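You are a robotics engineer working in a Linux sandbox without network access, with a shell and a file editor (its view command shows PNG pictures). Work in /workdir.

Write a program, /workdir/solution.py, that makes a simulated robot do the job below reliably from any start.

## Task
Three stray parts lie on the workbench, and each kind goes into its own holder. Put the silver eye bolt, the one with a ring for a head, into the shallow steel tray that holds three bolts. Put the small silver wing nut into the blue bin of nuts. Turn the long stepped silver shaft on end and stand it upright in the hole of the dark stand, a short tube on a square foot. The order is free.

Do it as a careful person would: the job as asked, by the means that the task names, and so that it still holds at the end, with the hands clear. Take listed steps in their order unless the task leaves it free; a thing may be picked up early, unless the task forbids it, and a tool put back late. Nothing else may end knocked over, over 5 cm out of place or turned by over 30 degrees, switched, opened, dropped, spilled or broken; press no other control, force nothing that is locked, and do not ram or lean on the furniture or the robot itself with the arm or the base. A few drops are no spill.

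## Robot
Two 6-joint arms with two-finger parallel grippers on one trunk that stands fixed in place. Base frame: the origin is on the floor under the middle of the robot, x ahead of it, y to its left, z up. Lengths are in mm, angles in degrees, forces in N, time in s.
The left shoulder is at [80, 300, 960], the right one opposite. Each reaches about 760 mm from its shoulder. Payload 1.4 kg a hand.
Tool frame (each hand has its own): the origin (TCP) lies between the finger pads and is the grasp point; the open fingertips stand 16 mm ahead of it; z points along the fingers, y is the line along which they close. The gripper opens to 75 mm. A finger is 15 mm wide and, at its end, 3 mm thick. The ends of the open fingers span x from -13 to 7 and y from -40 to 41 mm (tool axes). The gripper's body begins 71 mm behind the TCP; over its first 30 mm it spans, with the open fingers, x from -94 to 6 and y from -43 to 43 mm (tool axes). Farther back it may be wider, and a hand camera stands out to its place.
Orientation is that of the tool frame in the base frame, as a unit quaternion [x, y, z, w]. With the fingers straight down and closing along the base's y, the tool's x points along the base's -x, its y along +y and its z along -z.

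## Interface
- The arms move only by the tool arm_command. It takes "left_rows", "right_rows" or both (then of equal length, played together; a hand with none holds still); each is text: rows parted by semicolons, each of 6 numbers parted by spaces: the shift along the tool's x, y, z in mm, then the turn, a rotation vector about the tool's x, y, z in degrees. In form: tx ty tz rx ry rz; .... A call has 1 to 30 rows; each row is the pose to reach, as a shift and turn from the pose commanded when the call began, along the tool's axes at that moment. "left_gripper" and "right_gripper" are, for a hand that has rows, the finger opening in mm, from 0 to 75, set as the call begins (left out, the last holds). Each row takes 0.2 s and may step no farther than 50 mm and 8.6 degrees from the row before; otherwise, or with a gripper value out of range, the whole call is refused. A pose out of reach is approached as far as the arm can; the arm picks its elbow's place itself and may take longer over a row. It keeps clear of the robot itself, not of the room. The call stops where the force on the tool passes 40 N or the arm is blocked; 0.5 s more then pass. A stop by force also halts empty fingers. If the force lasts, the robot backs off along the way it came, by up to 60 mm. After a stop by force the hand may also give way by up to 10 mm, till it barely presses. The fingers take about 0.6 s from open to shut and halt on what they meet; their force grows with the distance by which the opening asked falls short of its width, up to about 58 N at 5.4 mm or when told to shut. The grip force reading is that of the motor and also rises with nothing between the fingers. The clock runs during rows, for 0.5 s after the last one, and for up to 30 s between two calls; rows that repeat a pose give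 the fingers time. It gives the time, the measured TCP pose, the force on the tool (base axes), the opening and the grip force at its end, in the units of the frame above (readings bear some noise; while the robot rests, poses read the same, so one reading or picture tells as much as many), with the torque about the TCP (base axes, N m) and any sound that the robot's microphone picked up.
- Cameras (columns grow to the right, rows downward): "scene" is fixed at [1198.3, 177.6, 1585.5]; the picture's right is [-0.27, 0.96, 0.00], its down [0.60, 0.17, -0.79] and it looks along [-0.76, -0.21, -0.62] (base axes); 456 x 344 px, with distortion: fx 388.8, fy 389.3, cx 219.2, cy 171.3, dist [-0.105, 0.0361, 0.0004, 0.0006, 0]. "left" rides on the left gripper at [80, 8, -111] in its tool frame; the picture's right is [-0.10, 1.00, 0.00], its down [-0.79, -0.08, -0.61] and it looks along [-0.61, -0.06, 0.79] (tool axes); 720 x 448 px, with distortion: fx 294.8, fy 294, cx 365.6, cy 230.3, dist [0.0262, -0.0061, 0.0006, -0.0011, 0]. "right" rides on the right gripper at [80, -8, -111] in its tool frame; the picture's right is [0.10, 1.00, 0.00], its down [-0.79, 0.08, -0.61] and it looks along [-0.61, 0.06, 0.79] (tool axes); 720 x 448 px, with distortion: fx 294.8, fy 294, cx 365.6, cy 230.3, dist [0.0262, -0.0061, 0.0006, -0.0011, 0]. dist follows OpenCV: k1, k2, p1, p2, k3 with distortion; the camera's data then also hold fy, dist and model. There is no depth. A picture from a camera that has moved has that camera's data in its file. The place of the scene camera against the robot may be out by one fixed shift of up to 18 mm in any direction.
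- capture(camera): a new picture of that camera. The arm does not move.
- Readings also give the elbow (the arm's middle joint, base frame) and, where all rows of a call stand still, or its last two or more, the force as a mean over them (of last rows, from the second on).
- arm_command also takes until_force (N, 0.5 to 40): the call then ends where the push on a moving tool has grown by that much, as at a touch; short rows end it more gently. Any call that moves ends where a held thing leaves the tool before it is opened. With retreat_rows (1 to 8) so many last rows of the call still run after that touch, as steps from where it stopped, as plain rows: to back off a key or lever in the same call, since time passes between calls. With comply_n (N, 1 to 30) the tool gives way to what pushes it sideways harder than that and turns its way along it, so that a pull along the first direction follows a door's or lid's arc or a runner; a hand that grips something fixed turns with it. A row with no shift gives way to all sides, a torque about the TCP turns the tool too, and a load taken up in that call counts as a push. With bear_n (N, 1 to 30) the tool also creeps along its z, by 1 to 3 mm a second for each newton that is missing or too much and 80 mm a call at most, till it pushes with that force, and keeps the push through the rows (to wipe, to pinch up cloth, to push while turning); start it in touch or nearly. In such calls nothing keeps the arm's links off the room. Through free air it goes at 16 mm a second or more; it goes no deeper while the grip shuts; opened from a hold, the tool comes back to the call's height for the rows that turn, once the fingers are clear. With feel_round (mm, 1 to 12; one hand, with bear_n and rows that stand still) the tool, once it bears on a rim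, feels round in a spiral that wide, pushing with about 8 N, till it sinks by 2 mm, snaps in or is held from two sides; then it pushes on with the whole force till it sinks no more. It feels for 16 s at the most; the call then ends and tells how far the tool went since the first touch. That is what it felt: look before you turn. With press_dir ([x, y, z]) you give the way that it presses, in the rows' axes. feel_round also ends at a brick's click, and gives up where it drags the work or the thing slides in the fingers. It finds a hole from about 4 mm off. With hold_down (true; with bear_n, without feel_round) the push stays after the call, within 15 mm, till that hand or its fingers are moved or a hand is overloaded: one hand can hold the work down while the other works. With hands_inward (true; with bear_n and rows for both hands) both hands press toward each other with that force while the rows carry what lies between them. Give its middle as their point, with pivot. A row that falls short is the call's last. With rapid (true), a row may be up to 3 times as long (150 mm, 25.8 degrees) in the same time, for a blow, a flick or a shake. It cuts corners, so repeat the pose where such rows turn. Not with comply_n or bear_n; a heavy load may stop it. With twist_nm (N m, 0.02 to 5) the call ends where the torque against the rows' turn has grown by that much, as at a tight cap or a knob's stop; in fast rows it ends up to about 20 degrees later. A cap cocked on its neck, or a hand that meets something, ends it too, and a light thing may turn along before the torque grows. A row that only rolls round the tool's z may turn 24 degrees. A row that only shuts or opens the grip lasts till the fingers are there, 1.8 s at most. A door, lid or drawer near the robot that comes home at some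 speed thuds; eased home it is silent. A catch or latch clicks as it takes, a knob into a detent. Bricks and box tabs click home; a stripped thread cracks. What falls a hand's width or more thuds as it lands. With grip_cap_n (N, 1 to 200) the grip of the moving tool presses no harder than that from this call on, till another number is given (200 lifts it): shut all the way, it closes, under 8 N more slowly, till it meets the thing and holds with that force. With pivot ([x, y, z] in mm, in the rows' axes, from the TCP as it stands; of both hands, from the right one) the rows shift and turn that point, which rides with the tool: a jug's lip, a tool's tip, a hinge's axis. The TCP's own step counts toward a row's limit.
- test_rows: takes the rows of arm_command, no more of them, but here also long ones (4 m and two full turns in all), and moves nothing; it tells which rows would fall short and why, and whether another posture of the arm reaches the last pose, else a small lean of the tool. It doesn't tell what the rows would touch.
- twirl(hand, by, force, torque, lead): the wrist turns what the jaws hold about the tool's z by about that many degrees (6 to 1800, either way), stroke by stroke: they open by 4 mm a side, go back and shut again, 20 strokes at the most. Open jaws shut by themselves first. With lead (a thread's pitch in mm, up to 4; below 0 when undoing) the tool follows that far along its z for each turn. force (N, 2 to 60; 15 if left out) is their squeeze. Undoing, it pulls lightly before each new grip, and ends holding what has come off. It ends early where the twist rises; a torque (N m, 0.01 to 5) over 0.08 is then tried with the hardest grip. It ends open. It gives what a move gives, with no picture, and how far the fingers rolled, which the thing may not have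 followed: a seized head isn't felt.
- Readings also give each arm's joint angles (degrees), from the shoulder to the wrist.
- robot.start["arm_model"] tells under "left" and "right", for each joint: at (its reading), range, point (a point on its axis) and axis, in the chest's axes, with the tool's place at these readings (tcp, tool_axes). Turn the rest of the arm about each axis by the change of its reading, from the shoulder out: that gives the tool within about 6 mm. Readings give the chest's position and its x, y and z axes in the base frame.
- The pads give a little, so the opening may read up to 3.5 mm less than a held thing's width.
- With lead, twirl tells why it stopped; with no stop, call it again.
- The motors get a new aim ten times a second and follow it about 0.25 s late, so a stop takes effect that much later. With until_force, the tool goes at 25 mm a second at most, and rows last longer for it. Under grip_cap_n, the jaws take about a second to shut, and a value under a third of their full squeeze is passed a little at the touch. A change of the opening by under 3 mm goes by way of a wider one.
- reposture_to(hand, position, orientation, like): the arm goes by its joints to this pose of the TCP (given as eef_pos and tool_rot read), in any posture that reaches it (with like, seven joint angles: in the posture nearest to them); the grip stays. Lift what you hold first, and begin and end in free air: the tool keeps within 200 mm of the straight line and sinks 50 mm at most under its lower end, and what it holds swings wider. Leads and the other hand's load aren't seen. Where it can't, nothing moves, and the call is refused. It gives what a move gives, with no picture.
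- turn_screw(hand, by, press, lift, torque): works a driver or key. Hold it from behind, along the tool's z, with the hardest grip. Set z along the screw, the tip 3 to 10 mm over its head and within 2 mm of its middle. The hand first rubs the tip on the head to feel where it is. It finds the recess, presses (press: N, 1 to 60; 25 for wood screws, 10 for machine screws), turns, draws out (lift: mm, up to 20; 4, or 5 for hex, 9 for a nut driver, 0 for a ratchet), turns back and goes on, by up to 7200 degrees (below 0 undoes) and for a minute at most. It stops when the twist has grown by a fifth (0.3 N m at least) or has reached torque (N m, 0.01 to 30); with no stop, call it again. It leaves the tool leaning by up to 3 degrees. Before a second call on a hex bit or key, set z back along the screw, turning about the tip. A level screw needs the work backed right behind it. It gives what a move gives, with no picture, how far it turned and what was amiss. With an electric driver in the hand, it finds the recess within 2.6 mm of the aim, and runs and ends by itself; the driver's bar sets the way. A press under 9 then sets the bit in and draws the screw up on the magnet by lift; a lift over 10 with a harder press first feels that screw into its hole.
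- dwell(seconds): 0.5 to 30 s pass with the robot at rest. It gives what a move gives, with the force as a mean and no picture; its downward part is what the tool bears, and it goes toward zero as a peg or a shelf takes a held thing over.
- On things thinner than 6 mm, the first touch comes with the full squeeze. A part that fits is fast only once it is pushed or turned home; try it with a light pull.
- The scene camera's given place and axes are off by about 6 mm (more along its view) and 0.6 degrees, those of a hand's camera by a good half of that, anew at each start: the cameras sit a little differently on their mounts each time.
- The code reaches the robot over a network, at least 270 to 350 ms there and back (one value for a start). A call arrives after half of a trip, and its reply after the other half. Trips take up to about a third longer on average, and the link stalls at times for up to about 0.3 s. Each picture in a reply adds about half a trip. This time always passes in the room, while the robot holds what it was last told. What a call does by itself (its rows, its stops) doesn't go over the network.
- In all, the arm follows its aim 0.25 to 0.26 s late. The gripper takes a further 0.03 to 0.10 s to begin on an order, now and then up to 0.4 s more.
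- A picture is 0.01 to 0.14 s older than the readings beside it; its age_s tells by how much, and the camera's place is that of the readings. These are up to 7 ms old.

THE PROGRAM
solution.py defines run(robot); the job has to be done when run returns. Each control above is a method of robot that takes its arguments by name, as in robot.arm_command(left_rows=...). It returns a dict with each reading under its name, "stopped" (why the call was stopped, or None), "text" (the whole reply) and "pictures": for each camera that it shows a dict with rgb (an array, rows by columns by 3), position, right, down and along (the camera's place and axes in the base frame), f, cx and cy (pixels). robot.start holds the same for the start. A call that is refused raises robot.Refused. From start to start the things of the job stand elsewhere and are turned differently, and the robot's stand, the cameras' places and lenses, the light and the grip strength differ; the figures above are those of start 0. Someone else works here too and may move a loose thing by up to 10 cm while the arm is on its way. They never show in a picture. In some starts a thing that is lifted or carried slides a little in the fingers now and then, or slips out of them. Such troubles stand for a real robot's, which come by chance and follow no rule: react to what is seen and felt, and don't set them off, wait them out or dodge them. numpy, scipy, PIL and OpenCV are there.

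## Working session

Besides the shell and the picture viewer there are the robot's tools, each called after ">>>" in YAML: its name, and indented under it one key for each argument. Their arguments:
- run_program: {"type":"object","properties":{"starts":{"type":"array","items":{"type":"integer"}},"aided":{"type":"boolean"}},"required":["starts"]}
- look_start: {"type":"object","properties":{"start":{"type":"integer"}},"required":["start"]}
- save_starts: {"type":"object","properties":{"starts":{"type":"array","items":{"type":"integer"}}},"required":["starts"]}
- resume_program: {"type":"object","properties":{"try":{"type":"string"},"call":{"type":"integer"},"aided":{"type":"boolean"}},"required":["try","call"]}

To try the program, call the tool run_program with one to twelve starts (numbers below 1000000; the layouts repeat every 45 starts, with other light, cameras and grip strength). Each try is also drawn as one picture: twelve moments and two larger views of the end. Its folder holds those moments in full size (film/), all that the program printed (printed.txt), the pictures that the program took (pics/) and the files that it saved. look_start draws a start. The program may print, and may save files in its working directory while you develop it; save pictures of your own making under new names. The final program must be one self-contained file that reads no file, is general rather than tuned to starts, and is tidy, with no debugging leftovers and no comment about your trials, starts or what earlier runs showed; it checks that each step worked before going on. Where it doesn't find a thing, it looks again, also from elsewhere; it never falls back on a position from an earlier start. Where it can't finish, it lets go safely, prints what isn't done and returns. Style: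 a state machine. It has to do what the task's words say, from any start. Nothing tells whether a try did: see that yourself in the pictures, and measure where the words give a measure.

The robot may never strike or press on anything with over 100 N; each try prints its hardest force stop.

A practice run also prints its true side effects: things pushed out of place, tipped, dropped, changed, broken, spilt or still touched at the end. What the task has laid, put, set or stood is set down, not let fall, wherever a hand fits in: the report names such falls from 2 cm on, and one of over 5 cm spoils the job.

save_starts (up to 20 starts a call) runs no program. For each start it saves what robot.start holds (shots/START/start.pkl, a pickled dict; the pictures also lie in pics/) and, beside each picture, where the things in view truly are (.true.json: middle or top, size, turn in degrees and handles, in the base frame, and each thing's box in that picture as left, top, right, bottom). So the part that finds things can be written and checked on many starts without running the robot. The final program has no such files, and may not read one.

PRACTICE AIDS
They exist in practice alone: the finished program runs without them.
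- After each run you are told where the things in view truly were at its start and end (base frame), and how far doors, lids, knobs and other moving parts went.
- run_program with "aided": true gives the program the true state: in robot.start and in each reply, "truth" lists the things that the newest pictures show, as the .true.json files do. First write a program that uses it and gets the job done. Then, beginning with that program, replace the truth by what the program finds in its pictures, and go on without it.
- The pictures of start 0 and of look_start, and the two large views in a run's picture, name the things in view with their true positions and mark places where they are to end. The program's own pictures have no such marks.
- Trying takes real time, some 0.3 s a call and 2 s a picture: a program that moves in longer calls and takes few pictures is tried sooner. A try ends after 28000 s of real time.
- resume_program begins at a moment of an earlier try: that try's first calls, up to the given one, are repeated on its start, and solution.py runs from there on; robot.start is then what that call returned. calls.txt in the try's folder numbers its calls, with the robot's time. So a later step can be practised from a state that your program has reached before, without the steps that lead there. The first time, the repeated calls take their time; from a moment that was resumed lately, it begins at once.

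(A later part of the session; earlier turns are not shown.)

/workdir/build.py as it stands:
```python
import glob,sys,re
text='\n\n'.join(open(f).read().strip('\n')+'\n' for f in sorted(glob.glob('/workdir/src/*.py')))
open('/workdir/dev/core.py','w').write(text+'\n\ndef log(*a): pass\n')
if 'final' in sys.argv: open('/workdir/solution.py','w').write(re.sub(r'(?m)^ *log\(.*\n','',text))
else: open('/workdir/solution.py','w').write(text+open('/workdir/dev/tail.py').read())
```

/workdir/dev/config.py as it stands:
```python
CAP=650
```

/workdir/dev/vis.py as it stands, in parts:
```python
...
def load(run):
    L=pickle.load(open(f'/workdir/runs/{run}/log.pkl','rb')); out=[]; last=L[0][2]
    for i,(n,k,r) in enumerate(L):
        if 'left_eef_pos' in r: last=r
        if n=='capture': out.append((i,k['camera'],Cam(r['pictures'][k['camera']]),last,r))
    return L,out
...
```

>>> run_program:
  starts: [40,41,42,43,44,91,92,93,94,95]

```text
start 40: the program ran to its end; ended at 508 s after 215 calls; force stops 0; side effects: none; picture: runs/030_start40/film.png
truly, at the start (base frame, mm): eye bolt middle [520.0, 10.0, 864.0], turned 0.0 degrees; bolt tray middle [620.0, 150.0, 874.0], turned 0.0 degrees; wing nut middle [597.0, 4.0, 870.0], turned -139.0 degrees; parts bin middle [644.0, -230.0, 922.0], turned 56.0 degrees; layshaft middle [529.0, 130.0, 876.0], turned -94.0 degrees; shaft stand middle [778.0, -4.0, 884.0], turned 146.0 degrees; flange bolt middle [621.0, 177.0, 872.0], turned 0.0 degrees; flange bolt middle [611.0, 150.0, 872.0], turned 0.0 degrees; flange bolt middle [601.0, 123.0, 872.0], turned 0.0 degrees; nut middle [658.0, -193.0, 868.0], turned -120.0 degrees; nut middle [693.0, -218.0, 868.0], turned 171.0 degrees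; nut middle [713.0, -233.0, 868.0], turned 102.0 degrees; right workbench drawer middle [737.0, -199.0, 735.0], slid to 0.0 (shut 0.0, open 565.0); synchro ring middle [785.0, 230.0, 864.0], turned -90.0 degrees; round pump cover middle [798.0, 340.0, 867.0], turned -90.0 degrees; thrust washer middle [778.0, 453.0, 862.0], turned -90.0 degrees
truly, at the end (base frame, mm): eye bolt middle [665.0, 149.0, 868.0], turned 59.0 degrees; bolt tray middle [621.0, 150.0, 874.0], turned 0.0 degrees; wing nut middle [614.0, -160.0, 875.0], turned 148.0 degrees; parts bin middle [644.0, -230.0, 922.0], turned 56.0 degrees; layshaft middle [779.0, -5.0, 963.0], turned -29.0 degrees; shaft stand middle [778.0, -5.0, 884.0], turned 146.0 degrees; flange bolt middle [622.0, 172.0, 871.0], turned 5.0 degrees; flange bolt middle [612.0, 145.0, 871.0], turned 5.0 degrees; flange bolt middle [602.0, 118.0, 871.0], turned 4.0 degrees; nut middle [658.0, -193.0, 868.0], turned -120.0 degrees; nut middle [693.0, -218.0, 868.0], turned 171.0 degrees; nut middle [713.0, -233.0, 868.0], turned 102.0 degrees
truly, parts that move: right workbench drawer slides from 0 (shut) to 565 (open) mm: 0 at the start, 0 to 0 on the way, 0 at the end; ball bearing inner race turns from 0 (shut) to 360 (open) degrees: -0 at the start, -0 to -0 on the way, -0 at the end
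All three parts are in their holders.

start 41: the program ran to its end; ended at 426 s after 177 calls; force stops 0; side effects: none; picture: runs/030_start41/film.png
truly, at the start (base frame, mm): eye bolt middle [520.0, 110.0, 864.0], turned 0.0 degrees; bolt tray middle [620.0, 250.0, 874.0], turned 0.0 degrees; wing nut middle [520.0, -61.0, 870.0], turned -96.0 degrees; parts bin middle [653.0, -197.0, 922.0], turned -169.0 degrees; layshaft middle [529.0, 230.0, 876.0], turned -94.0 degrees; shaft stand middle [760.0, 126.0, 884.0], turned 64.0 degrees; flange bolt middle [601.0, 223.0, 872.0], turned 0.0 degrees; flange bolt middle [611.0, 250.0, 872.0], turned 0.0 degrees; flange bolt middle [621.0, 277.0, 872.0], turned 0.0 degrees; nut middle [617.0, -214.0, 868.0], turned 15.0 degrees; nut middle [610.0, -171.0, 868.0], turned -54.0 degrees; nut middle [606.0, -146.0, 868.0], turned -123.0 degrees; nut middle [649.0, -202.0, 868.0], turned -8.0 degrees; nut middle [643.0, -175.0, 868.0], turned -77.0 degrees; nut middle [704.0, -229.0, 868.0], turned 38.0 degrees; synchro ring middle [785.0, 330.0, 864.0], turned -90.0 degrees
truly, at the end (base frame, mm): eye bolt middle [662.0, 247.0, 868.0], turned 63.0 degrees; bolt tray middle [620.0, 250.0, 874.0], turned 0.0 degrees; parts bin middle [653.0, -197.0, 922.0], turned -169.0 degrees; layshaft middle [761.0, 126.0, 963.0], turned -14.0 degrees; shaft stand middle [760.0, 126.0, 884.0], turned 64.0 degrees; flange bolt middle [611.0, 250.0, 872.0], turned 0.0 degrees; flange bolt middle [601.0, 223.0, 872.0], turned 0.0 degrees; flange bolt middle [621.0, 277.0, 872.0], turned 0.0 degrees; nut middle [617.0, -214.0, 868.0], turned 15.0 degrees; nut middle [610.0, -171.0, 868.0], turned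 -54.0 degrees; nut middle [649.0, -201.0, 868.0], turned -8.0 degrees; nut middle [643.0, -174.0, 868.0], turned -77.0 degrees; nut middle [704.0, -229.0, 868.0], turned 38.0 degrees
truly, parts that move: right workbench drawer slides from 0 (shut) to 565 (open) mm: 0 at the start, 0 to 0 on the way, 0 at the end; dowel pin slides from 0 (shut) to 10 (open) mm: 0 at the start, 0 to 0 on the way, 0 at the end; ball bearing inner race turns from 0 (shut) to 360 (open) degrees: -0 at the start, -0 to -0 on the way, -0 at the end
All three parts are in their holders.

start 42: the program ran to its end; ended at 559 s after 240 calls; force stops 0; side effects: none; picture: runs/030_start42/film.png
truly, at the start (base frame, mm): eye bolt middle [537.0, 63.0, 864.0], turned -51.0 degrees; bolt tray middle [620.0, 250.0, 874.0], turned 0.0 degrees; wing nut middle [615.0, 125.0, 870.0], turned -102.0 degrees; parts bin middle [649.0, -142.0, 922.0], turned 3.0 degrees; layshaft middle [529.0, 230.0, 876.0], turned -94.0 degrees; shaft stand middle [704.0, 119.0, 884.0], turned -5.0 degrees; flange bolt middle [601.0, 223.0, 872.0], turned 0.0 degrees; flange bolt middle [611.0, 250.0, 872.0], turned 0.0 degrees; flange bolt middle [621.0, 277.0, 872.0], turned 0.0 degrees; nut middle [612.0, -203.0, 868.0], turned 3.0 degrees; nut middle [609.0, -179.0, 868.0], turned 72.0 degrees; nut middle [606.0, -133.0, 868.0], turned 141.0 degrees; nut middle [657.0, -213.0, 868.0], turned 26.0 degrees; nut middle [655.0, -166.0, 868.0], turned 95.0 degrees; nut middle [654.0, -138.0, 868.0], turned 164.0 degrees; nut middle [688.0, -199.0, 868.0], turned 49.0 degrees
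truly, at the end (base frame, mm): eye bolt middle [667.0, 251.0, 868.0], turned 58.0 degrees; bolt tray middle [621.0, 250.0, 874.0], turned 0.0 degrees; parts bin middle [649.0, -142.0, 922.0], turned 3.0 degrees; layshaft middle [704.0, 119.0, 963.0], turned -13.0 degrees; shaft stand middle [703.0, 119.0, 884.0], turned -5.0 degrees; flange bolt middle [611.0, 256.0, 871.0], turned -5.0 degrees; flange bolt middle [601.0, 228.0, 871.0], turned -4.0 degrees; flange bolt middle [621.0, 282.0, 871.0], turned -4.0 degrees; nut middle [612.0, -203.0, 868.0], turned 3.0 degrees; nut middle [609.0, -178.0, 868.0], turned 72.0 degrees; nut middle [606.0, -133.0, 868.0], turned 141.0 degrees; nut middle [657.0, -212.0, 868.0], turned 26.0 degrees; nut middle [655.0, -165.0, 868.0], turned 95.0 degrees; nut middle [688.0, -199.0, 868.0], turned 49.0 degrees; nut middle [654.0, -138.0, 868.0], turned 164.0 degrees; nut middle [688.0, -173.0, 868.0], turned 118.0 degrees
truly, parts that move: dowel pin slides from 0 (shut) to 10 (open) mm: 0 at the start, 0 to 0 on the way, 0 at the end; ball bearing inner race turns from 0 (shut) to 360 (open) degrees: -0 at the start, -0 to -0 on the way, -0 at the end
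All three parts are in their holders.

start 43: the program ran to its end; ended at 1279 s after 684 calls; force stops 0; side effects: none; picture: runs/030_start43/film.png
truly, at the start (base frame, mm): eye bolt middle [570.0, 60.0, 864.0], turned 0.0 degrees; bolt tray middle [670.0, 200.0, 874.0], turned 0.0 degrees; wing nut middle [679.0, 57.0, 870.0], turned 169.0 degrees; parts bin middle [623.0, -101.0, 922.0], turned 88.0 degrees; layshaft middle [579.0, 180.0, 876.0], turned -94.0 degrees; shaft stand middle [776.0, 66.0, 884.0], turned 105.0 degrees; nut middle [581.0, -144.0, 868.0], turned -64.0 degrees; nut middle [611.0, -143.0, 868.0], turned -133.0 degrees; flange bolt middle [661.0, 200.0, 872.0], turned 0.0 degrees; flange bolt middle [651.0, 173.0, 872.0], turned 0.0 degrees; flange bolt middle [671.0, 227.0, 872.0], turned 0.0 degrees; nut middle [656.0, -143.0, 868.0], turned 157.0 degrees; nut middle [681.0, -143.0, 868.0], turned 88.0 degrees; synchro ring middle [835.0, 280.0, 864.0], turned -90.0 degrees; right workbench drawer middle [787.0, -149.0, 735.0], slid to 0.0 (shut 0.0, open 565.0)
truly, at the end (base frame, mm): eye bolt middle [716.0, 192.0, 868.0], turned 59.0 degrees; bolt tray middle [670.0, 200.0, 874.0], turned 0.0 degrees; wing nut middle [711.0, -129.0, 874.0], turned 153.0 degrees; parts bin middle [624.0, -105.0, 922.0], turned 90.0 degrees; layshaft middle [775.0, 66.0, 963.0], turned -8.0 degrees; shaft stand middle [774.0, 66.0, 884.0], turned 105.0 degrees; nut middle [582.0, -147.0, 868.0], turned -64.0 degrees; nut middle [612.0, -147.0, 868.0], turned -133.0 degrees; flange bolt middle [671.0, 232.0, 871.0], turned -4.0 degrees; flange bolt middle [661.0, 205.0, 871.0], turned -4.0 degrees; flange bolt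 middle [651.0, 179.0, 871.0], turned -5.0 degrees; nut middle [658.0, -146.0, 868.0], turned 158.0 degrees; nut middle [683.0, -145.0, 868.0], turned 89.0 degrees
truly, parts that move: right workbench drawer slides from 0 (shut) to 565 (open) mm: 0 at the start, 0 to 0 on the way, 0 at the end; ball bearing inner race turns from 0 (shut) to 360 (open) degrees: -0 at the start, -0 to -0 on the way, -0 at the end
All three parts are in their holders.

start 44: the program ran to its end; ended at 816 s after 398 calls; force stops 0; side effects: none; picture: runs/030_start44/film.png
truly, at the start (base frame, mm): eye bolt middle [629.0, 51.0, 864.0], turned -102.0 degrees; bolt tray middle [620.0, 200.0, 874.0], turned 0.0 degrees; wing nut middle [507.0, 46.0, 870.0], turned 113.0 degrees; parts bin middle [580.0, -211.0, 922.0], turned 135.0 degrees; layshaft middle [529.0, 180.0, 876.0], turned -94.0 degrees; shaft stand middle [724.0, 79.0, 884.0], turned 167.0 degrees; flange bolt middle [621.0, 227.0, 872.0], turned 0.0 degrees; flange bolt middle [611.0, 200.0, 872.0], turned 0.0 degrees; flange bolt middle [601.0, 173.0, 872.0], turned 0.0 degrees; nut middle [546.0, -190.0, 868.0], turned -41.0 degrees; nut middle [582.0, -271.0, 868.0], turned -18.0 degrees; nut middle [574.0, -210.0, 868.0], turned -64.0 degrees; nut middle [602.0, -249.0, 868.0], turned -87.0 degrees; nut middle [577.0, -161.0, 868.0], turned -110.0 degrees; nut middle [593.0, -191.0, 868.0], turned -133.0 degrees; nut middle [596.0, -144.0, 868.0], turned -179.0 degrees
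truly, at the end (base frame, mm): eye bolt middle [657.0, 197.0, 868.0], turned -124.0 degrees; bolt tray middle [619.0, 204.0, 874.0], turned -3.0 degrees; wing nut middle [521.0, -269.0, 874.0], turned 48.0 degrees; parts bin middle [580.0, -211.0, 922.0], turned 135.0 degrees; layshaft middle [726.0, 79.0, 963.0], turned -16.0 degrees; shaft stand middle [724.0, 79.0, 884.0], turned 167.0 degrees; nut middle [582.0, -271.0, 868.0], turned -18.0 degrees; nut middle [546.0, -190.0, 868.0], turned -41.0 degrees; nut middle [574.0, -210.0, 868.0], turned -64.0 degrees; nut middle [602.0, -249.0, 868.0], turned -87.0 degrees; flange bolt middle [620.0, 225.0, 871.0], turned 2.0 degrees; nut middle [593.0, -191.0, 868.0], turned -133.0 degrees; flange bolt middle [609.0, 199.0, 871.0], turned 2.0 degrees; nut middle [577.0, -161.0, 868.0], turned -110.0 degrees; flange bolt middle [598.0, 172.0, 871.0], turned 2.0 degrees; nut middle [634.0, -216.0, 868.0], turned -156.0 degrees
truly, parts that move: ball bearing inner race turns from 0 (shut) to 360 (open) degrees: -0 at the start, -0 to -0 on the way, -0 at the end
All three parts are in their holders.

start 91: the program ran to its end; ended at 645 s after 319 calls; force stops 0; side effects: none; picture: runs/030_start91/film.png
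truly, at the start (base frame, mm): eye bolt middle [589.0, 9.0, 864.0], turned -93.0 degrees; bolt tray middle [620.0, 200.0, 874.0], turned 0.0 degrees; wing nut middle [593.0, -115.0, 870.0], turned 8.0 degrees; parts bin middle [605.0, -234.0, 922.0], turned -92.0 degrees; layshaft middle [529.0, 180.0, 876.0], turned -94.0 degrees; shaft stand middle [742.0, 44.0, 884.0], turned 59.0 degrees; flange bolt middle [621.0, 227.0, 872.0], turned 0.0 degrees; flange bolt middle [611.0, 200.0, 872.0], turned 0.0 degrees; flange bolt middle [601.0, 173.0, 872.0], turned 0.0 degrees; nut middle [534.0, -236.0, 868.0], turned -69.0 degrees; nut middle [544.0, -268.0, 868.0], turned -46.0 degrees; nut middle [570.0, -270.0, 868.0], turned 23.0 degrees; nut middle [581.0, -238.0, 868.0], turned 0.0 degrees; nut middle [613.0, -273.0, 868.0], turned 92.0 degrees; nut middle [609.0, -239.0, 868.0], turned 69.0 degrees; synchro ring middle [785.0, 280.0, 864.0], turned -90.0 degrees
truly, at the end (base frame, mm): eye bolt middle [670.0, 201.0, 868.0], turned 64.0 degrees; bolt tray middle [621.0, 201.0, 874.0], turned 0.0 degrees; wing nut middle [594.0, -213.0, 874.0], turned -1.0 degrees; parts bin middle [605.0, -235.0, 922.0], turned -92.0 degrees; layshaft middle [743.0, 44.0, 963.0], turned -21.0 degrees; shaft stand middle [742.0, 44.0, 884.0], turned 59.0 degrees; nut middle [545.0, -269.0, 868.0], turned -46.0 degrees; nut middle [534.0, -237.0, 868.0], turned -69.0 degrees; nut middle [571.0, -271.0, 868.0], turned 23.0 degrees; nut middle [581.0, -239.0, 868.0], turned 0.0 degrees; nut middle [573.0, -193.0, 868.0], turned -23.0 degrees; nut middle [614.0, -274.0, 868.0], turned 92.0 degrees; nut middle [609.0, -241.0, 868.0], turned 69.0 degrees; flange bolt middle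 [621.0, 233.0, 871.0], turned -4.0 degrees; flange bolt middle [611.0, 195.0, 871.0], turned 5.0 degrees; flange bolt middle [601.0, 168.0, 871.0], turned 4.0 degrees
truly, parts that move: ball bearing inner race turns from 0 (shut) to 360 (open) degrees: -0 at the start, -0 to -0 on the way, -0 at the end
All three parts are in their holders.

start 92: the program ran to its end; ended at 497 s after 213 calls; force stops 0; side effects: none; picture: runs/030_start92/film.png
truly, at the start (base frame, mm): eye bolt middle [520.0, 60.0, 864.0], turned 0.0 degrees; bolt tray middle [620.0, 200.0, 874.0], turned 0.0 degrees; wing nut middle [586.0, 37.0, 870.0], turned 83.0 degrees; parts bin middle [658.0, -201.0, 922.0], turned -38.0 degrees; layshaft middle [529.0, 180.0, 876.0], turned -94.0 degrees; shaft stand middle [772.0, 76.0, 884.0], turned 173.0 degrees; nut middle [590.0, -222.0, 868.0], turned -38.0 degrees; nut middle [617.0, -259.0, 868.0], turned -15.0 degrees; nut middle [604.0, -202.0, 868.0], turned 31.0 degrees; flange bolt middle [621.0, 227.0, 872.0], turned 0.0 degrees; flange bolt middle [611.0, 200.0, 872.0], turned 0.0 degrees; flange bolt middle [601.0, 173.0, 872.0], turned 0.0 degrees; nut middle [647.0, -223.0, 868.0], turned 54.0 degrees; nut middle [631.0, -166.0, 868.0], turned 100.0 degrees; nut middle [664.0, -201.0, 868.0], turned 123.0 degrees; nut middle [649.0, -141.0, 868.0], turned 169.0 degrees
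truly, at the end (base frame, mm): eye bolt middle [659.0, 202.0, 868.0], turned 61.0 degrees; bolt tray middle [619.0, 204.0, 874.0], turned -2.0 degrees; parts bin middle [658.0, -201.0, 922.0], turned -38.0 degrees; layshaft middle [772.0, 76.0, 963.0], turned -19.0 degrees; shaft stand middle [771.0, 76.0, 884.0], turned 173.0 degrees; nut middle [590.0, -222.0, 868.0], turned -38.0 degrees; flange bolt middle [621.0, 236.0, 871.0], turned -7.0 degrees; nut middle [617.0, -259.0, 868.0], turned -15.0 degrees; flange bolt middle [610.0, 198.0, 871.0], turned 2.0 degrees; nut middle [604.0, -202.0, 868.0], turned 31.0 degrees; flange bolt middle [599.0, 172.0, 871.0], turned 2.0 degrees; nut middle [647.0, -223.0, 868.0], turned 54.0 degrees; nut middle [666.0, -250.0, 868.0], turned 77.0 degrees; nut middle [631.0, -166.0, 868.0], turned 100.0 degrees; nut middle [664.0, -201.0, 868.0], turned 123.0 degrees; nut middle [649.0, -141.0, 868.0], turned 169.0 degrees
truly, parts that move: dowel pin slides from 0 (shut) to 10 (open) mm: 0 at the start, 0 to 0 on the way, 0 at the end; ball bearing inner race turns from 0 (shut) to 360 (open) degrees: -0 at the start, -0 to -0 on the way, -0 at the end
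All three parts are in their holders.

start 93: the program ran to its end; ended at 394 s after 180 calls; force stops 0; side effects: none; picture: runs/030_start93/film.png
truly, at the start (base frame, mm): eye bolt middle [573.0, -5.0, 864.0], turned -4.0 degrees; bolt tray middle [670.0, 150.0, 874.0], turned 0.0 degrees; wing nut middle [617.0, -59.0, 870.0], turned -7.0 degrees; parts bin middle [618.0, -296.0, 922.0], turned -173.0 degrees; layshaft middle [579.0, 130.0, 876.0], turned -94.0 degrees; shaft stand middle [721.0, -25.0, 884.0], turned -143.0 degrees; nut middle [577.0, -267.0, 868.0], turned -58.0 degrees; nut middle [581.0, -310.0, 868.0], turned 11.0 degrees; nut middle [575.0, -242.0, 868.0], turned -127.0 degrees; nut middle [610.0, -273.0, 868.0], turned -81.0 degrees; nut middle [614.0, -300.0, 868.0], turned -12.0 degrees; nut middle [605.0, -226.0, 868.0], turned -150.0 degrees; nut middle [655.0, -257.0, 868.0], turned -104.0 degrees; nut middle [650.0, -232.0, 868.0], turned -173.0 degrees; nut middle [662.0, -302.0, 868.0], turned -35.0 degrees; nut middle [667.0, -331.0, 868.0], turned 34.0 degrees
truly, at the end (base frame, mm): eye bolt middle [716.0, 151.0, 868.0], turned 64.0 degrees; bolt tray middle [671.0, 150.0, 874.0], turned 0.0 degrees; wing nut middle [642.0, -210.0, 874.0], turned 53.0 degrees; parts bin middle [618.0, -296.0, 922.0], turned -173.0 degrees; layshaft middle [722.0, -25.0, 963.0], turned -25.0 degrees; shaft stand middle [721.0, -25.0, 884.0], turned -143.0 degrees; nut middle [581.0, -310.0, 868.0], turned 11.0 degrees; nut middle [577.0, -267.0, 868.0], turned -58.0 degrees; nut middle [575.0, -242.0, 868.0], turned -127.0 degrees; nut middle [614.0, -300.0, 868.0], turned -12.0 degrees; nut middle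 [610.0, -273.0, 868.0], turned -81.0 degrees; nut middle [605.0, -226.0, 868.0], turned -150.0 degrees; nut middle [662.0, -302.0, 868.0], turned -35.0 degrees; nut middle [655.0, -257.0, 868.0], turned -104.0 degrees; nut middle [650.0, -232.0, 868.0], turned -173.0 degrees; nut middle [667.0, -331.0, 868.0], turned 34.0 degrees
truly, parts that move: ball bearing inner race turns from 0 (shut) to 360 (open) degrees: -0 at the start, -0 to -0 on the way, -0 at the end
All three parts are in their holders.

start 94: the program ran to its end; ended at 494 s after 211 calls; force stops 0; side effects: none; picture: runs/030_start94/film.png
truly, at the start (base frame, mm): eye bolt middle [570.0, 60.0, 864.0], turned 0.0 degrees; bolt tray middle [670.0, 200.0, 874.0], turned 0.0 degrees; wing nut middle [568.0, 10.0, 870.0], turned -155.0 degrees; parts bin middle [664.0, -163.0, 922.0], turned -91.0 degrees; layshaft middle [579.0, 180.0, 876.0], turned -94.0 degrees; shaft stand middle [703.0, -12.0, 884.0], turned -127.0 degrees; nut middle [604.0, -198.0, 868.0], turned -45.0 degrees; nut middle [593.0, -166.0, 868.0], turned -68.0 degrees; nut middle [630.0, -200.0, 868.0], turned 24.0 degrees; nut middle [606.0, -122.0, 868.0], turned -91.0 degrees; flange bolt middle [661.0, 200.0, 872.0], turned 0.0 degrees; nut middle [640.0, -167.0, 868.0], turned 1.0 degrees; flange bolt middle [671.0, 227.0, 872.0], turned 0.0 degrees; flange bolt middle [651.0, 173.0, 872.0], turned 0.0 degrees; nut middle [673.0, -202.0, 868.0], turned 93.0 degrees; nut middle [630.0, -121.0, 868.0], turned -22.0 degrees
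truly, at the end (base frame, mm): eye bolt middle [711.0, 195.0, 868.0], turned 63.0 degrees; bolt tray middle [672.0, 200.0, 874.0], turned 0.0 degrees; wing nut middle [658.0, -140.0, 874.0], turned -159.0 degrees; parts bin middle [664.0, -163.0, 922.0], turned -91.0 degrees; layshaft middle [702.0, -13.0, 963.0], turned -20.0 degrees; shaft stand middle [703.0, -12.0, 884.0], turned -127.0 degrees; nut middle [604.0, -198.0, 868.0], turned -45.0 degrees; nut middle [593.0, -166.0, 868.0], turned -68.0 degrees; nut middle [630.0, -200.0, 868.0], turned 24.0 degrees; flange bolt middle [672.0, 232.0, 871.0], turned -4.0 degrees; flange bolt middle [662.0, 205.0, 871.0], turned -4.0 degrees; nut middle [640.0, -167.0, 868.0], turned 1.0 degrees; nut middle [606.0, -122.0, 868.0], turned -91.0 degrees; flange bolt middle [652.0, 178.0, 871.0], turned -4.0 degrees; nut middle [673.0, -202.0, 868.0], turned 93.0 degrees; nut middle [630.0, -121.0, 868.0], turned -22.0 degrees
All three parts are in their holders.

start 95: the program ran to its end; ended at 394 s after 174 calls; force stops 0; side effects: none; picture: runs/030_start95/film.png
truly, at the start (base frame, mm): eye bolt middle [520.0, 60.0, 864.0], turned 0.0 degrees; bolt tray middle [620.0, 200.0, 874.0], turned 0.0 degrees; wing nut middle [499.0, 11.0, 870.0], turned 54.0 degrees; parts bin middle [604.0, -188.0, 922.0], turned 43.0 degrees; layshaft middle [529.0, 180.0, 876.0], turned -94.0 degrees; shaft stand middle [723.0, 46.0, 884.0], turned -71.0 degrees; nut middle [544.0, -188.0, 868.0], turned -110.0 degrees; nut middle [565.0, -209.0, 868.0], turned -179.0 degrees; nut middle [598.0, -241.0, 868.0], turned 112.0 degrees; nut middle [615.0, -258.0, 868.0], turned 43.0 degrees; flange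 bolt middle [621.0, 227.0, 872.0], turned 0.0 degrees; flange bolt middle [611.0, 200.0, 872.0], turned 0.0 degrees; flange bolt middle [601.0, 173.0, 872.0], turned 0.0 degrees; nut middle [605.0, -182.0, 868.0], turned -156.0 degrees; nut middle [624.0, -202.0, 868.0], turned 135.0 degrees; nut middle [656.0, -236.0, 868.0], turned 66.0 degrees
truly, at the end (base frame, mm): eye bolt middle [662.0, 199.0, 868.0], turned 63.0 degrees; bolt tray middle [620.0, 200.0, 874.0], turned 0.0 degrees; parts bin middle [604.0, -188.0, 922.0], turned 43.0 degrees; layshaft middle [723.0, 46.0, 963.0], turned -21.0 degrees; shaft stand middle [723.0, 46.0, 884.0], turned -71.0 degrees; nut middle [544.0, -188.0, 868.0], turned -110.0 degrees; nut middle [565.0, -209.0, 868.0], turned -179.0 degrees; nut middle [598.0, -241.0, 868.0], turned 112.0 degrees; nut middle [615.0, -258.0, 868.0], turned 43.0 degrees; flange bolt middle [621.0, 227.0, 872.0], turned 0.0 degrees; flange bolt middle [611.0, 200.0, 872.0], turned 0.0 degrees; flange bolt middle [601.0, 173.0, 872.0], turned 0.0 degrees; nut middle [605.0, -182.0, 868.0], turned -156.0 degrees; nut middle [624.0, -202.0, 868.0], turned 135.0 degrees; nut middle [656.0, -236.0, 868.0], turned 66.0 degrees
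truly, parts that move: ball bearing inner race turns from 0 (shut) to 360 (open) degrees: -0 at the start, -0 to -0 on the way, -0 at the end
All three parts are in their holders.
```

```bash
cd /workdir; cp solution.py /tmp/solution_banked_030.py; rm -rf dev/src_030; cp -r src dev/src_030; ls runs/030_start41 runs/030_start41/pics | head -80; head -5 runs/030_start41/calls.txt | cut -c1-250; cat runs/030_start4[34]/printed.txt
```

```text
runs/030_start41:
calls.txt
film
film.png
pics
printed.txt
solution.py

runs/030_start41/pics:
000_left.json
000_left.png
000_right.json
000_right.png
000_scene.json
000_scene.png
006_left.json
006_left.png
009_left.json
009_left.png
012_left.json
012_left.png
015_left.json
015_left.png
019_right.json
019_right.png
022_right.json
022_right.png
025_right.json
025_right.png
028_right.json
028_right.png
031_scene.json
031_scene.png
032_scene.json
032_scene.png
035_left.json
035_left.png
047_left.json
047_left.png
048_scene.json
048_scene.png
061_left.json
061_left.png
062_scene.json
062_scene.png
066_right.json
066_right.png
078_right.json
078_right.png
079_scene.json
079_scene.png
096_right.json
096_right.png
097_scene.json
097_scene.png
101_left.json
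101_left.png
103_left.json
103_left.png
123_left.json
123_left.png
125_left.json
125_left.png
126_scene.json
126_scene.png
127_scene.json
127_scene.png
130_left.json
130_left.png
175_right.json
175_right.png
178_right.json
178_right.png
179_scene.json
179_scene.png
182_right.json
182_right.png
185_right.json
185_right.png
186_scene.json
1 1.8 s arm_command
2 3.6 s arm_command
3 6.0 s arm_command
4 8.3 s arm_command
5 8.7 s capture
All three parts are in their holders.
All three parts are in their holders.
```

View /workdir/runs/030_start43/film.png

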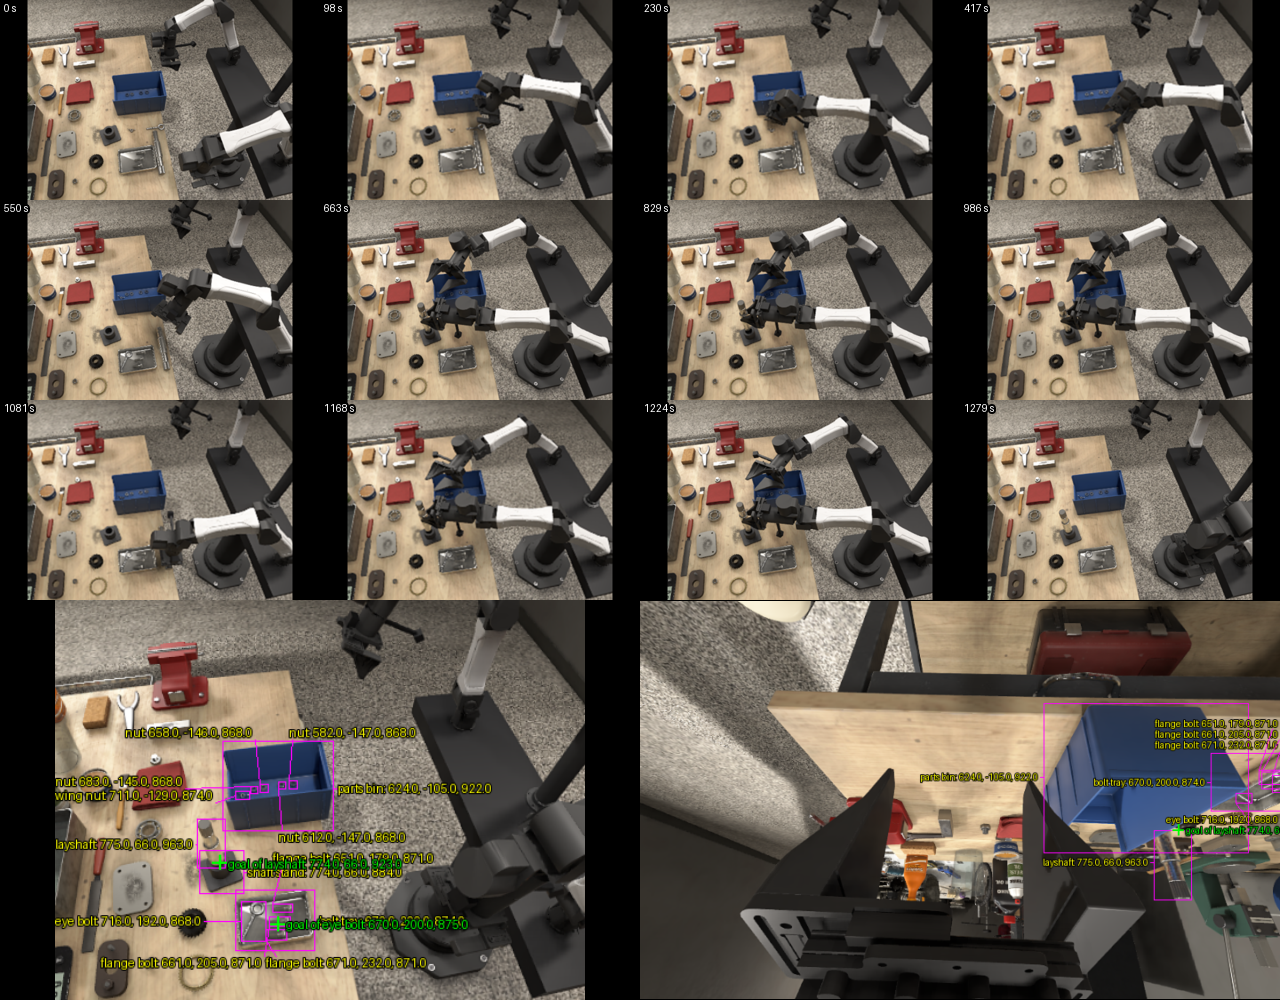

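```bash
cd /workdir && cat runs/030_start41/pics/096_right.json | head -c 700; echo; cat > dev/bincheck.py <<'E'
import sys,json,glob,cv2,numpy as np
# usage: run x y ... : shows the last hand picture that looks steeply into the bin
ims=[]
a=sys.argv[1:]
for run,x,y in zip(a[::3],a[1::3],a[2::3]):
    p=np.array([float(x),float(y),868.]); best=[]
    for f in sorted(glob.glob(f'/workdir/runs/{run}/pics/*.json')):
        if 'scene' in f: continue
        j=json.load(open(f)); pos=np.array(j['position']); d=p-pos; n=np.linalg.norm(d)
        if d@np.array(j['along'])/n>0.75 and -d[2]/n>0.72 and n<330: best.append(f)
    f=best[-1]; im=cv2.imread(f[:-4]+'png'); cv2.putText(im,run+' '+f.split('/')[-1],(5,20),0,0.6,(0,255,255),2); ims.append(im)
while len(ims)%2: ims.append(ims[0]*0)
cv2.imwrite('/tmp/m.png',np.vstack([np.hstack(ims[i:i+2]) for i in range(0,len(ims),2)]))
E
python dev/bincheck.py 030_start41 653 -197 030_start42 649 -142 030_start92 658 -201 030_start95 604 -188
```

```text
{"position": [592.2, -90.7, 1064.1], "right": [-0.5275, -0.5103, -0.6792], "down": [-0.7273, 0.6844, 0.0506], "along": [0.439, 0.5208, -0.7322], "f": 294.8, "cx": 365.6, "cy": 230.3, "fy": 294.0, "dist": [0.0262, -0.0061, 0.0006, -0.0011, 0], "model": "radial", "age_s": 0.013}Traceback (most recent call last):
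  File "/workdir/dev/bincheck.py", line 11, in <module>
    f=best[-1]; im=cv2.imread(f[:-4]+'png'); cv2.putText(im,run+' '+f.split('/')[-1],(5,20),0,0.6,(0,255,255),2); ims.append(im)
      ~~~~^^^^
IndexError: list index out of range
```

View /tmp/m.png

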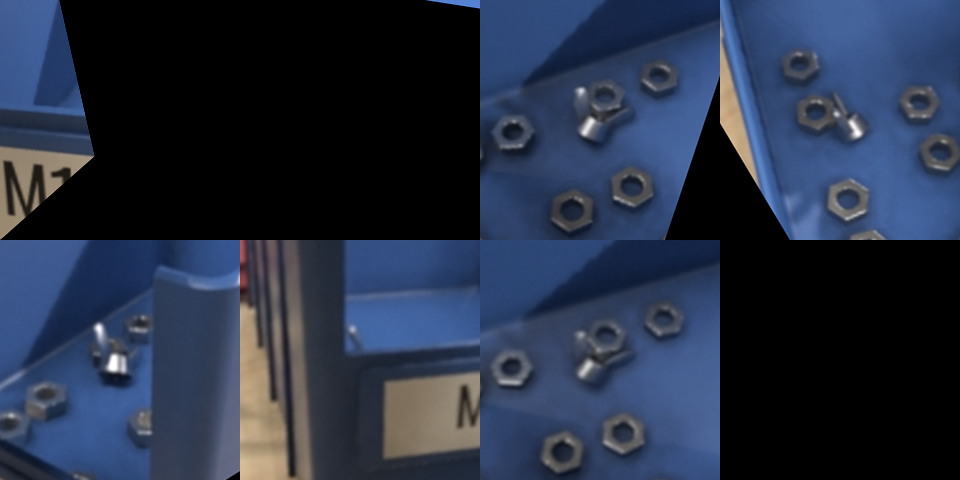

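```bash
cd /workdir && rm /tmp/m.png; cat > dev/bincheck.py <<'E'
import sys,json,glob,cv2,numpy as np
ims=[]
a=sys.argv[1:]
for run,x,y in zip(a[::3],a[1::3],a[2::3]):
    p=np.array([float(x),float(y),868.]); best=[]
    for f in sorted(glob.glob(f'/workdir/runs/{run}/pics/*.json')):
        if 'scene' in f: continue
        j=json.load(open(f)); pos=np.array(j['position']); d=p-pos; n=np.linalg.norm(d)
        if -d[2]/n>0.7 and n<330: best.append(f); print(run,f.split('/')[-1],pos,round(d@np.array(j['along'])/n,2))
    f=best[-1]; im=cv2.imread(f[:-4]+'png'); cv2.putText(im,run+' '+f.split('/')[-1],(5,20),0,0.6,(0,255,255),2); ims.append(im)
while len(ims)%2: ims.append(ims[0]*0)
cv2.imwrite('/tmp/m.png',np.vstack([np.hstack(ims[i:i+2]) for i in range(0,len(ims),2)]))
E
python dev/bincheck.py 030_start41 653 -197 030_start42 649 -142 030_start92 658 -201 030_start95 604 -188
```

```text
030_start41 066_right.json [ 512.5  -63.3 1078.9] 0.68
030_start41 078_right.json [ 627.3 -234.7 1012.9] 0.1
030_start41 096_right.json [ 592.2  -90.7 1064.1] 0.5
030_start41 175_right.json [ 668.   -86.8 1028.7] 0.01
030_start41 185_right.json [ 665.4  -87.3 1038.2] 0.03
030_start42 103_right.json [ 572.4  -67.5 1109.7] 0.2
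030_start42 124_right.json [ 604.5 -213.3 1048.7] 0.3
030_start42 141_right.json [ 581.1  -41.5 1121.6] 0.83
030_start42 169_left.json [ 520.4    1.9 1097.1] 0.59
030_start42 216_right.json [ 554.6  -94.7 1042.3] 0.23
030_start42 231_right.json [ 552.3  -96.2 1044.9] 0.24
030_start42 240_right.json [ 552.6  -96.1 1045. ] 0.24
030_start92 081_right.json [ 601.1 -250.8 1012.4] 0.19
030_start92 099_right.json [ 603.3 -142.1 1095.9] 0.77
030_start92 170_right.json [ 618.1 -121.5 1059. ] 0.36
030_start92 187_right.json [ 617.  -123.2 1066.3] 0.38
030_start92 196_right.json [ 617.1 -122.8 1066.4] 0.38
030_start92 213_right.json [ 616.1 -123.9 1063.5] 0.38
030_start92 217_right.json [ 616.1 -123.7 1063.5] 0.38
030_start95 092_right.json [ 496.1 -105.6 1122.4] 0.88
030_start95 172_right.json [ 679.6 -233.9 1090.6] 0.23
030_start95 177_right.json [ 679.3 -232.3 1090.3] 0.23
```

```bash
cd /workdir && python - <<E
import cv2,numpy as np
ims=[]
for r,n in ((41,96),(42,141),(92,99),(95,92)):
    im=cv2.imread(f'runs/030_start{r}/pics/{n:03d}_right.png'); im=cv2.resize(im[0:300,140:590],None,fx=1.6,fy=1.6,interpolation=cv2.INTER_CUBIC); cv2.putText(im,f'start {r}',(5,20),0,0.7,(0,255,255),2); ims.append(im)
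cv2.imwrite('/tmp/m.png',np.vstack([np.hstack(ims[:2]),np.hstack(ims[2:])]))
E
```

```text
(no output)
```

View /tmp/m.png

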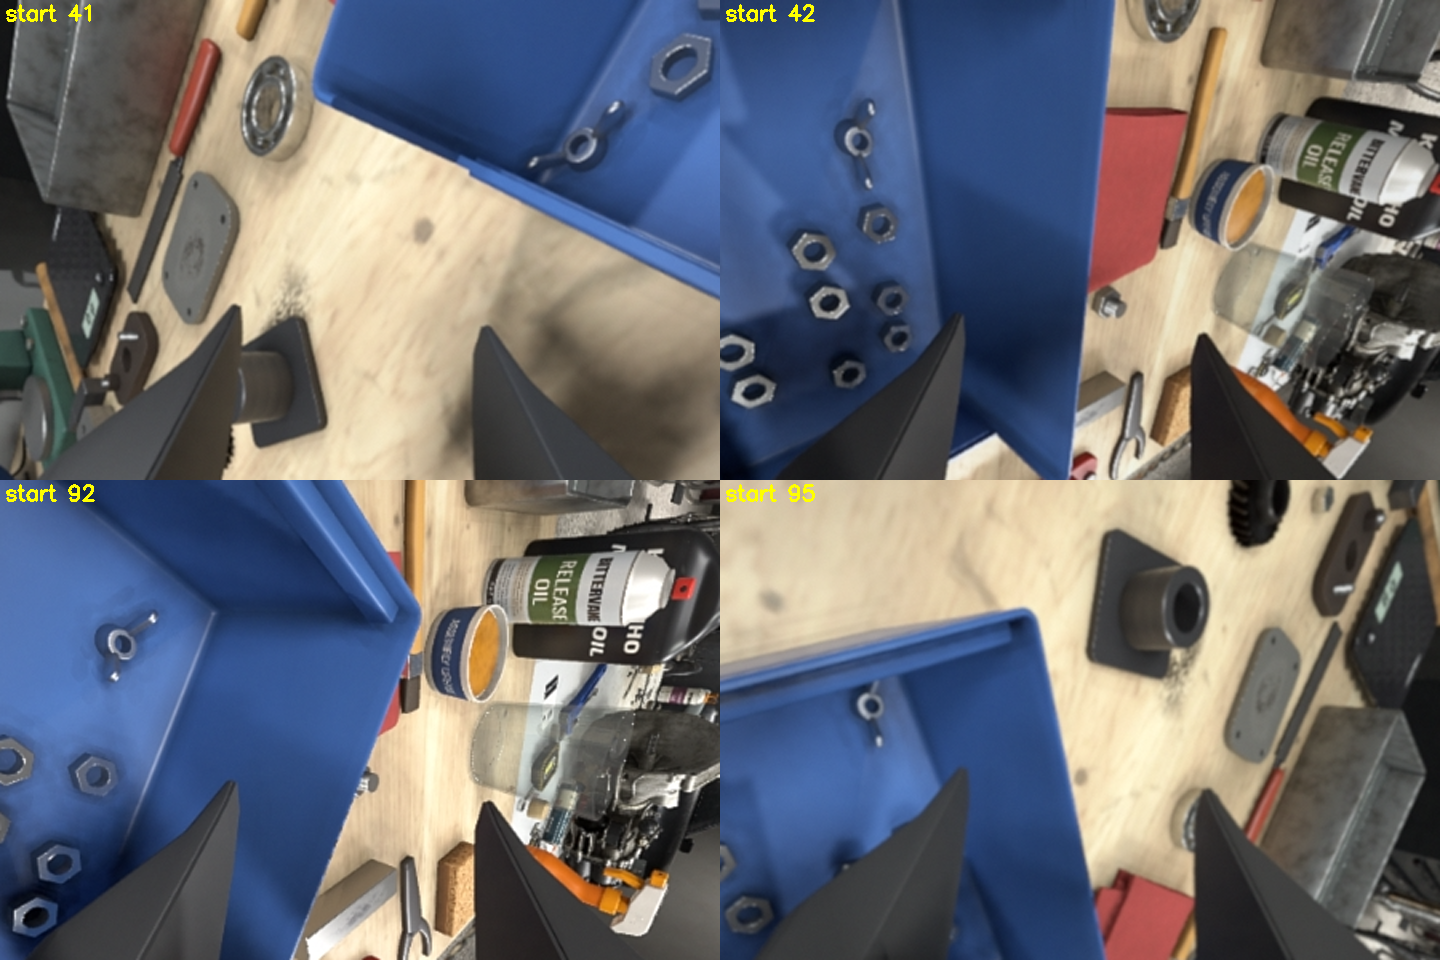

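```bash
cd /workdir; echo "CAP=900" > dev/config.py; python build.py; cat dev/st; cat dev/lg; cat dev/proxy.py
```

```text
#!/bin/bash
# st RUN [regex]: decisions only
W=${W:-150} /workdir/dev/lg $1 | grep -E "^>|REFUSED|stopped|heard" | grep -vE "^> (near|touch|confirm|peek|place|drag|STATE (rise|survey|choose|approach|grasp|lift|lay|align))" | grep -E "${2:-.}"
#!/bin/bash
# lg RUN [from-regex] : compact log
sed -E 's/ \{\}//; s/ cpu 0\.[0-9]//; s/arm_c //; s/ F \[[^]]*\]//; s/ t [0-9.]+//; s/repos l n 1/p/; s/\[ +/[/g; s/ +/ /g; s/(left|right)_gripper/g/' /workdir/runs/$1/calls.log | cut -c1-${W:-170}
import pickle,time,sys,numpy as np
class Proxy:
    def __init__(s,robot):
        s.r=robot; s.start=robot.start; s.Refused=robot.Refused; s.LOG=[('start',{},robot.start)]; s.f=open('calls.log','w'); s.t=time.time(); s.base=0; s.known={}
    def count(s): return s.base+len(s.LOG)-1
    def note(s,*a):
        with np.printoptions(precision=1,suppress=True,linewidth=200): print(*a,file=s.f,flush=True)
    def __getattr__(s,name):
        def call(**k):
            t=time.time()
            try: r=getattr(s.r,name)(**k)
            except s.Refused as e: s.note(name,'REFUSED',e); raise
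            s.LOG.append((name,k,dict(r)))
            h='left' if ('left_rows' in k or k.get('hand')=='left') else 'right'
            if name=='capture': s.note(f'#{s.count()}',name,k['camera'],f'cpu {t-s.t:.1f}',*s.truth(r))
            else:
                extra=[l for l in r['text'].split('\n') if not l.startswith(('time','left_','right_','chest','left joints','right joints'))]
                s.note(f'#{s.count()}',name[:5],h[0],'n',k.get(h+'_rows','').count(';')+1,{a:b for a,b in k.items() if 'rows' not in a and a not in('orientation','like','position','hand')},'t',r.get('time'),f'cpu {t-s.t:.1f}','pos',r.get(h+'_eef_pos'),'F',r.get(h+'_wrist_force'),'w',r.get(h+'_gripper_width'),r.get(h+'_grasp_force'),*extra,*s.truth(r))
            s.t=time.time()
            return r
        return call
    def truth(s,r):
        T=r.get('truth') or []; T=T.get('things',[]) if isinstance(T,dict) else T; out=[]
        for t in T:
            if t['name'] in ('layshaft','shaft stand','eye bolt','wing nut','bolt tray','parts bin'):
                d='|'+t['name'].split()[-1].replace('layshaft','shaft')+' '+' '.join(f'{v:.0f}' for v in t['centre'])+f" y{t['yaw']:.0f} t{t['tilt']:.0f}"
                if s.known.get(t['name'])!=d: out.append(d); s.known[t['name']]=d
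        return out
    def save(s): pickle.dump(s.LOG,open('log.pkl','wb'))
```

>>> run_program:
  starts: [43,44,91]
  aided: true

```text
start 43: the program ran to its end; ended at 544 s after 238 calls; force stops 0; side effects: none; picture: runs/031_start43/film.png
truly, at the start (base frame, mm): eye bolt middle [570.0, 60.0, 864.0], turned 0.0 degrees; bolt tray middle [670.0, 200.0, 874.0], turned 0.0 degrees; wing nut middle [679.0, 57.0, 870.0], turned 169.0 degrees; parts bin middle [623.0, -101.0, 922.0], turned 88.0 degrees; layshaft middle [579.0, 180.0, 876.0], turned -94.0 degrees; shaft stand middle [776.0, 66.0, 884.0], turned 105.0 degrees; nut middle [581.0, -144.0, 868.0], turned -64.0 degrees; nut middle [611.0, -143.0, 868.0], turned -133.0 degrees; flange bolt middle [661.0, 200.0, 872.0], turned 0.0 degrees; flange bolt middle [651.0, 173.0, 872.0], turned 0.0 degrees; flange bolt middle [671.0, 227.0, 872.0], turned 0.0 degrees; nut middle [656.0, -143.0, 868.0], turned 157.0 degrees; nut middle [681.0, -143.0, 868.0], turned 88.0 degrees; synchro ring middle [835.0, 280.0, 864.0], turned -90.0 degrees; right workbench drawer middle [787.0, -149.0, 735.0], slid to 0.0 (shut 0.0, open 565.0)
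truly, at the end (base frame, mm): eye bolt middle [712.0, 197.0, 868.0], turned 63.0 degrees; bolt tray middle [671.0, 200.0, 874.0], turned 0.0 degrees; parts bin middle [623.0, -102.0, 922.0], turned 89.0 degrees; layshaft middle [777.0, 65.0, 963.0], turned -8.0 degrees; shaft stand middle [776.0, 66.0, 884.0], turned 105.0 degrees; nut middle [581.0, -144.0, 868.0], turned -64.0 degrees; nut middle [611.0, -144.0, 868.0], turned -133.0 degrees; flange bolt middle [672.0, 227.0, 872.0], turned 0.0 degrees; flange bolt middle [661.0, 195.0, 871.0], turned 4.0 degrees; flange bolt middle [652.0, 168.0, 871.0], turned 4.0 degrees; nut middle [657.0, -144.0, 868.0], turned 158.0 degrees; nut middle [681.0, -143.0, 868.0], turned 89.0 degrees
truly, parts that move: right workbench drawer slides from 0 (shut) to 565 (open) mm: 0 at the start, 0 to 0 on the way, 0 at the end; ball bearing inner race turns from 0 (shut) to 360 (open) degrees: -0 at the start, -0 to -0 on the way, -0 at the end
All three parts are in their holders.

start 44: the program ran to its end; ended at 471 s after 195 calls; force stops 0; side effects: none; picture: runs/031_start44/film.png
truly, at the start (base frame, mm): eye bolt middle [629.0, 51.0, 864.0], turned -102.0 degrees; bolt tray middle [620.0, 200.0, 874.0], turned 0.0 degrees; wing nut middle [507.0, 46.0, 870.0], turned 113.0 degrees; parts bin middle [580.0, -211.0, 922.0], turned 135.0 degrees; layshaft middle [529.0, 180.0, 876.0], turned -94.0 degrees; shaft stand middle [724.0, 79.0, 884.0], turned 167.0 degrees; flange bolt middle [621.0, 227.0, 872.0], turned 0.0 degrees; flange bolt middle [611.0, 200.0, 872.0], turned 0.0 degrees; flange bolt middle [601.0, 173.0, 872.0], turned 0.0 degrees; nut middle [546.0, -190.0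, 868.0], turned -41.0 degrees; nut middle [582.0, -271.0, 868.0], turned -18.0 degrees; nut middle [574.0, -210.0, 868.0], turned -64.0 degrees; nut middle [602.0, -249.0, 868.0], turned -87.0 degrees; nut middle [577.0, -161.0, 868.0], turned -110.0 degrees; nut middle [593.0, -191.0, 868.0], turned -133.0 degrees; nut middle [596.0, -144.0, 868.0], turned -179.0 degrees
truly, at the end (base frame, mm): eye bolt middle [710.0, -29.0, 864.0], turned 31.0 degrees; bolt tray middle [619.0, 204.0, 874.0], turned -2.0 degrees; wing nut middle [534.0, -277.0, 874.0], turned 70.0 degrees; parts bin middle [580.0, -211.0, 922.0], turned 135.0 degrees; layshaft middle [725.0, 79.0, 963.0], turned -18.0 degrees; shaft stand middle [724.0, 79.0, 884.0], turned 167.0 degrees; nut middle [582.0, -271.0, 868.0], turned -18.0 degrees; nut middle [546.0, -190.0, 868.0], turned -41.0 degrees; nut middle [574.0, -210.0, 868.0], turned -64.0 degrees; nut middle [602.0, -249.0, 868.0], turned -87.0 degrees; flange bolt middle [621.0, 231.0, 872.0], turned -3.0 degrees; flange bolt middle [610.0, 204.0, 872.0], turned -2.0 degrees; flange bolt middle [599.0, 178.0, 872.0], turned -2.0 degrees; nut middle [593.0, -191.0, 868.0], turned -133.0 degrees; nut middle [577.0, -161.0, 868.0], turned -110.0 degrees; nut middle [634.0, -216.0, 868.0], turned -156.0 degrees
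truly, parts that move: ball bearing inner race turns from 0 (shut) to 360 (open) degrees: -0 at the start, -0 to -0 on the way, -0 at the end
Not done: the eye bolt is not in the tray: no hand can get at it

start 91: the program ran to its end; ended at 673 s after 248 calls; force stops 0; side effects: none; picture: runs/031_start91/film.png
truly, at the start (base frame, mm): eye bolt middle [589.0, 9.0, 864.0], turned -93.0 degrees; bolt tray middle [620.0, 200.0, 874.0], turned 0.0 degrees; wing nut middle [593.0, -115.0, 870.0], turned 8.0 degrees; parts bin middle [605.0, -234.0, 922.0], turned -92.0 degrees; layshaft middle [529.0, 180.0, 876.0], turned -94.0 degrees; shaft stand middle [742.0, 44.0, 884.0], turned 59.0 degrees; flange bolt middle [621.0, 227.0, 872.0], turned 0.0 degrees; flange bolt middle [611.0, 200.0, 872.0], turned 0.0 degrees; flange bolt middle [601.0, 173.0, 872.0], turned 0.0 degrees; nut middle [534.0, -236.0, 868.0], turned -69.0 degrees; nut middle [544.0, -268.0, 868.0], turned -46.0 degrees; nut middle [570.0, -270.0, 868.0], turned 23.0 degrees; nut middle [581.0, -238.0, 868.0], turned 0.0 degrees; nut middle [613.0, -273.0, 868.0], turned 92.0 degrees; nut middle [609.0, -239.0, 868.0], turned 69.0 degrees; synchro ring middle [785.0, 280.0, 864.0], turned -90.0 degrees
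truly, at the end (base frame, mm): eye bolt middle [668.0, 200.0, 868.0], turned 61.0 degrees; bolt tray middle [621.0, 200.0, 874.0], turned 0.0 degrees; wing nut middle [647.0, -160.0, 870.0], turned 14.0 degrees; parts bin middle [606.0, -238.0, 922.0], turned -92.0 degrees; layshaft middle [740.0, 44.0, 963.0], turned -20.0 degrees; shaft stand middle [742.0, 44.0, 884.0], turned 59.0 degrees; nut middle [546.0, -271.0, 868.0], turned -46.0 degrees; nut middle [535.0, -239.0, 868.0], turned -69.0 degrees; nut middle [571.0, -273.0, 868.0], turned 23.0 degrees; nut middle [582.0, -241.0, 868.0], turned 0.0 degrees; nut middle [573.0, -194.0, 868.0], turned -23.0 degrees; nut middle [614.0, -276.0, 868.0], turned 92.0 degrees; nut middle [610.0, -242.0, 868.0], turned 69.0 degrees; flange bolt middle [621.0, 222.0, 871.0], turned 4.0 degrees; flange bolt middle [611.0, 195.0, 871.0], turned 5.0 degrees; flange bolt middle [601.0, 167.0, 871.0], turned 5.0 degrees
truly, parts that move: ball bearing inner race turns from 0 (shut) to 360 (open) degrees: -0 at the start, -0 to -0 on the way, -0 at the end; right workbench drawer slides from 0 (shut) to 565 (open) mm: 0 at the start, 0 to 0 on the way, 0 at the end
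Not done: the wing nut is not in the bin: it was not seen there
```

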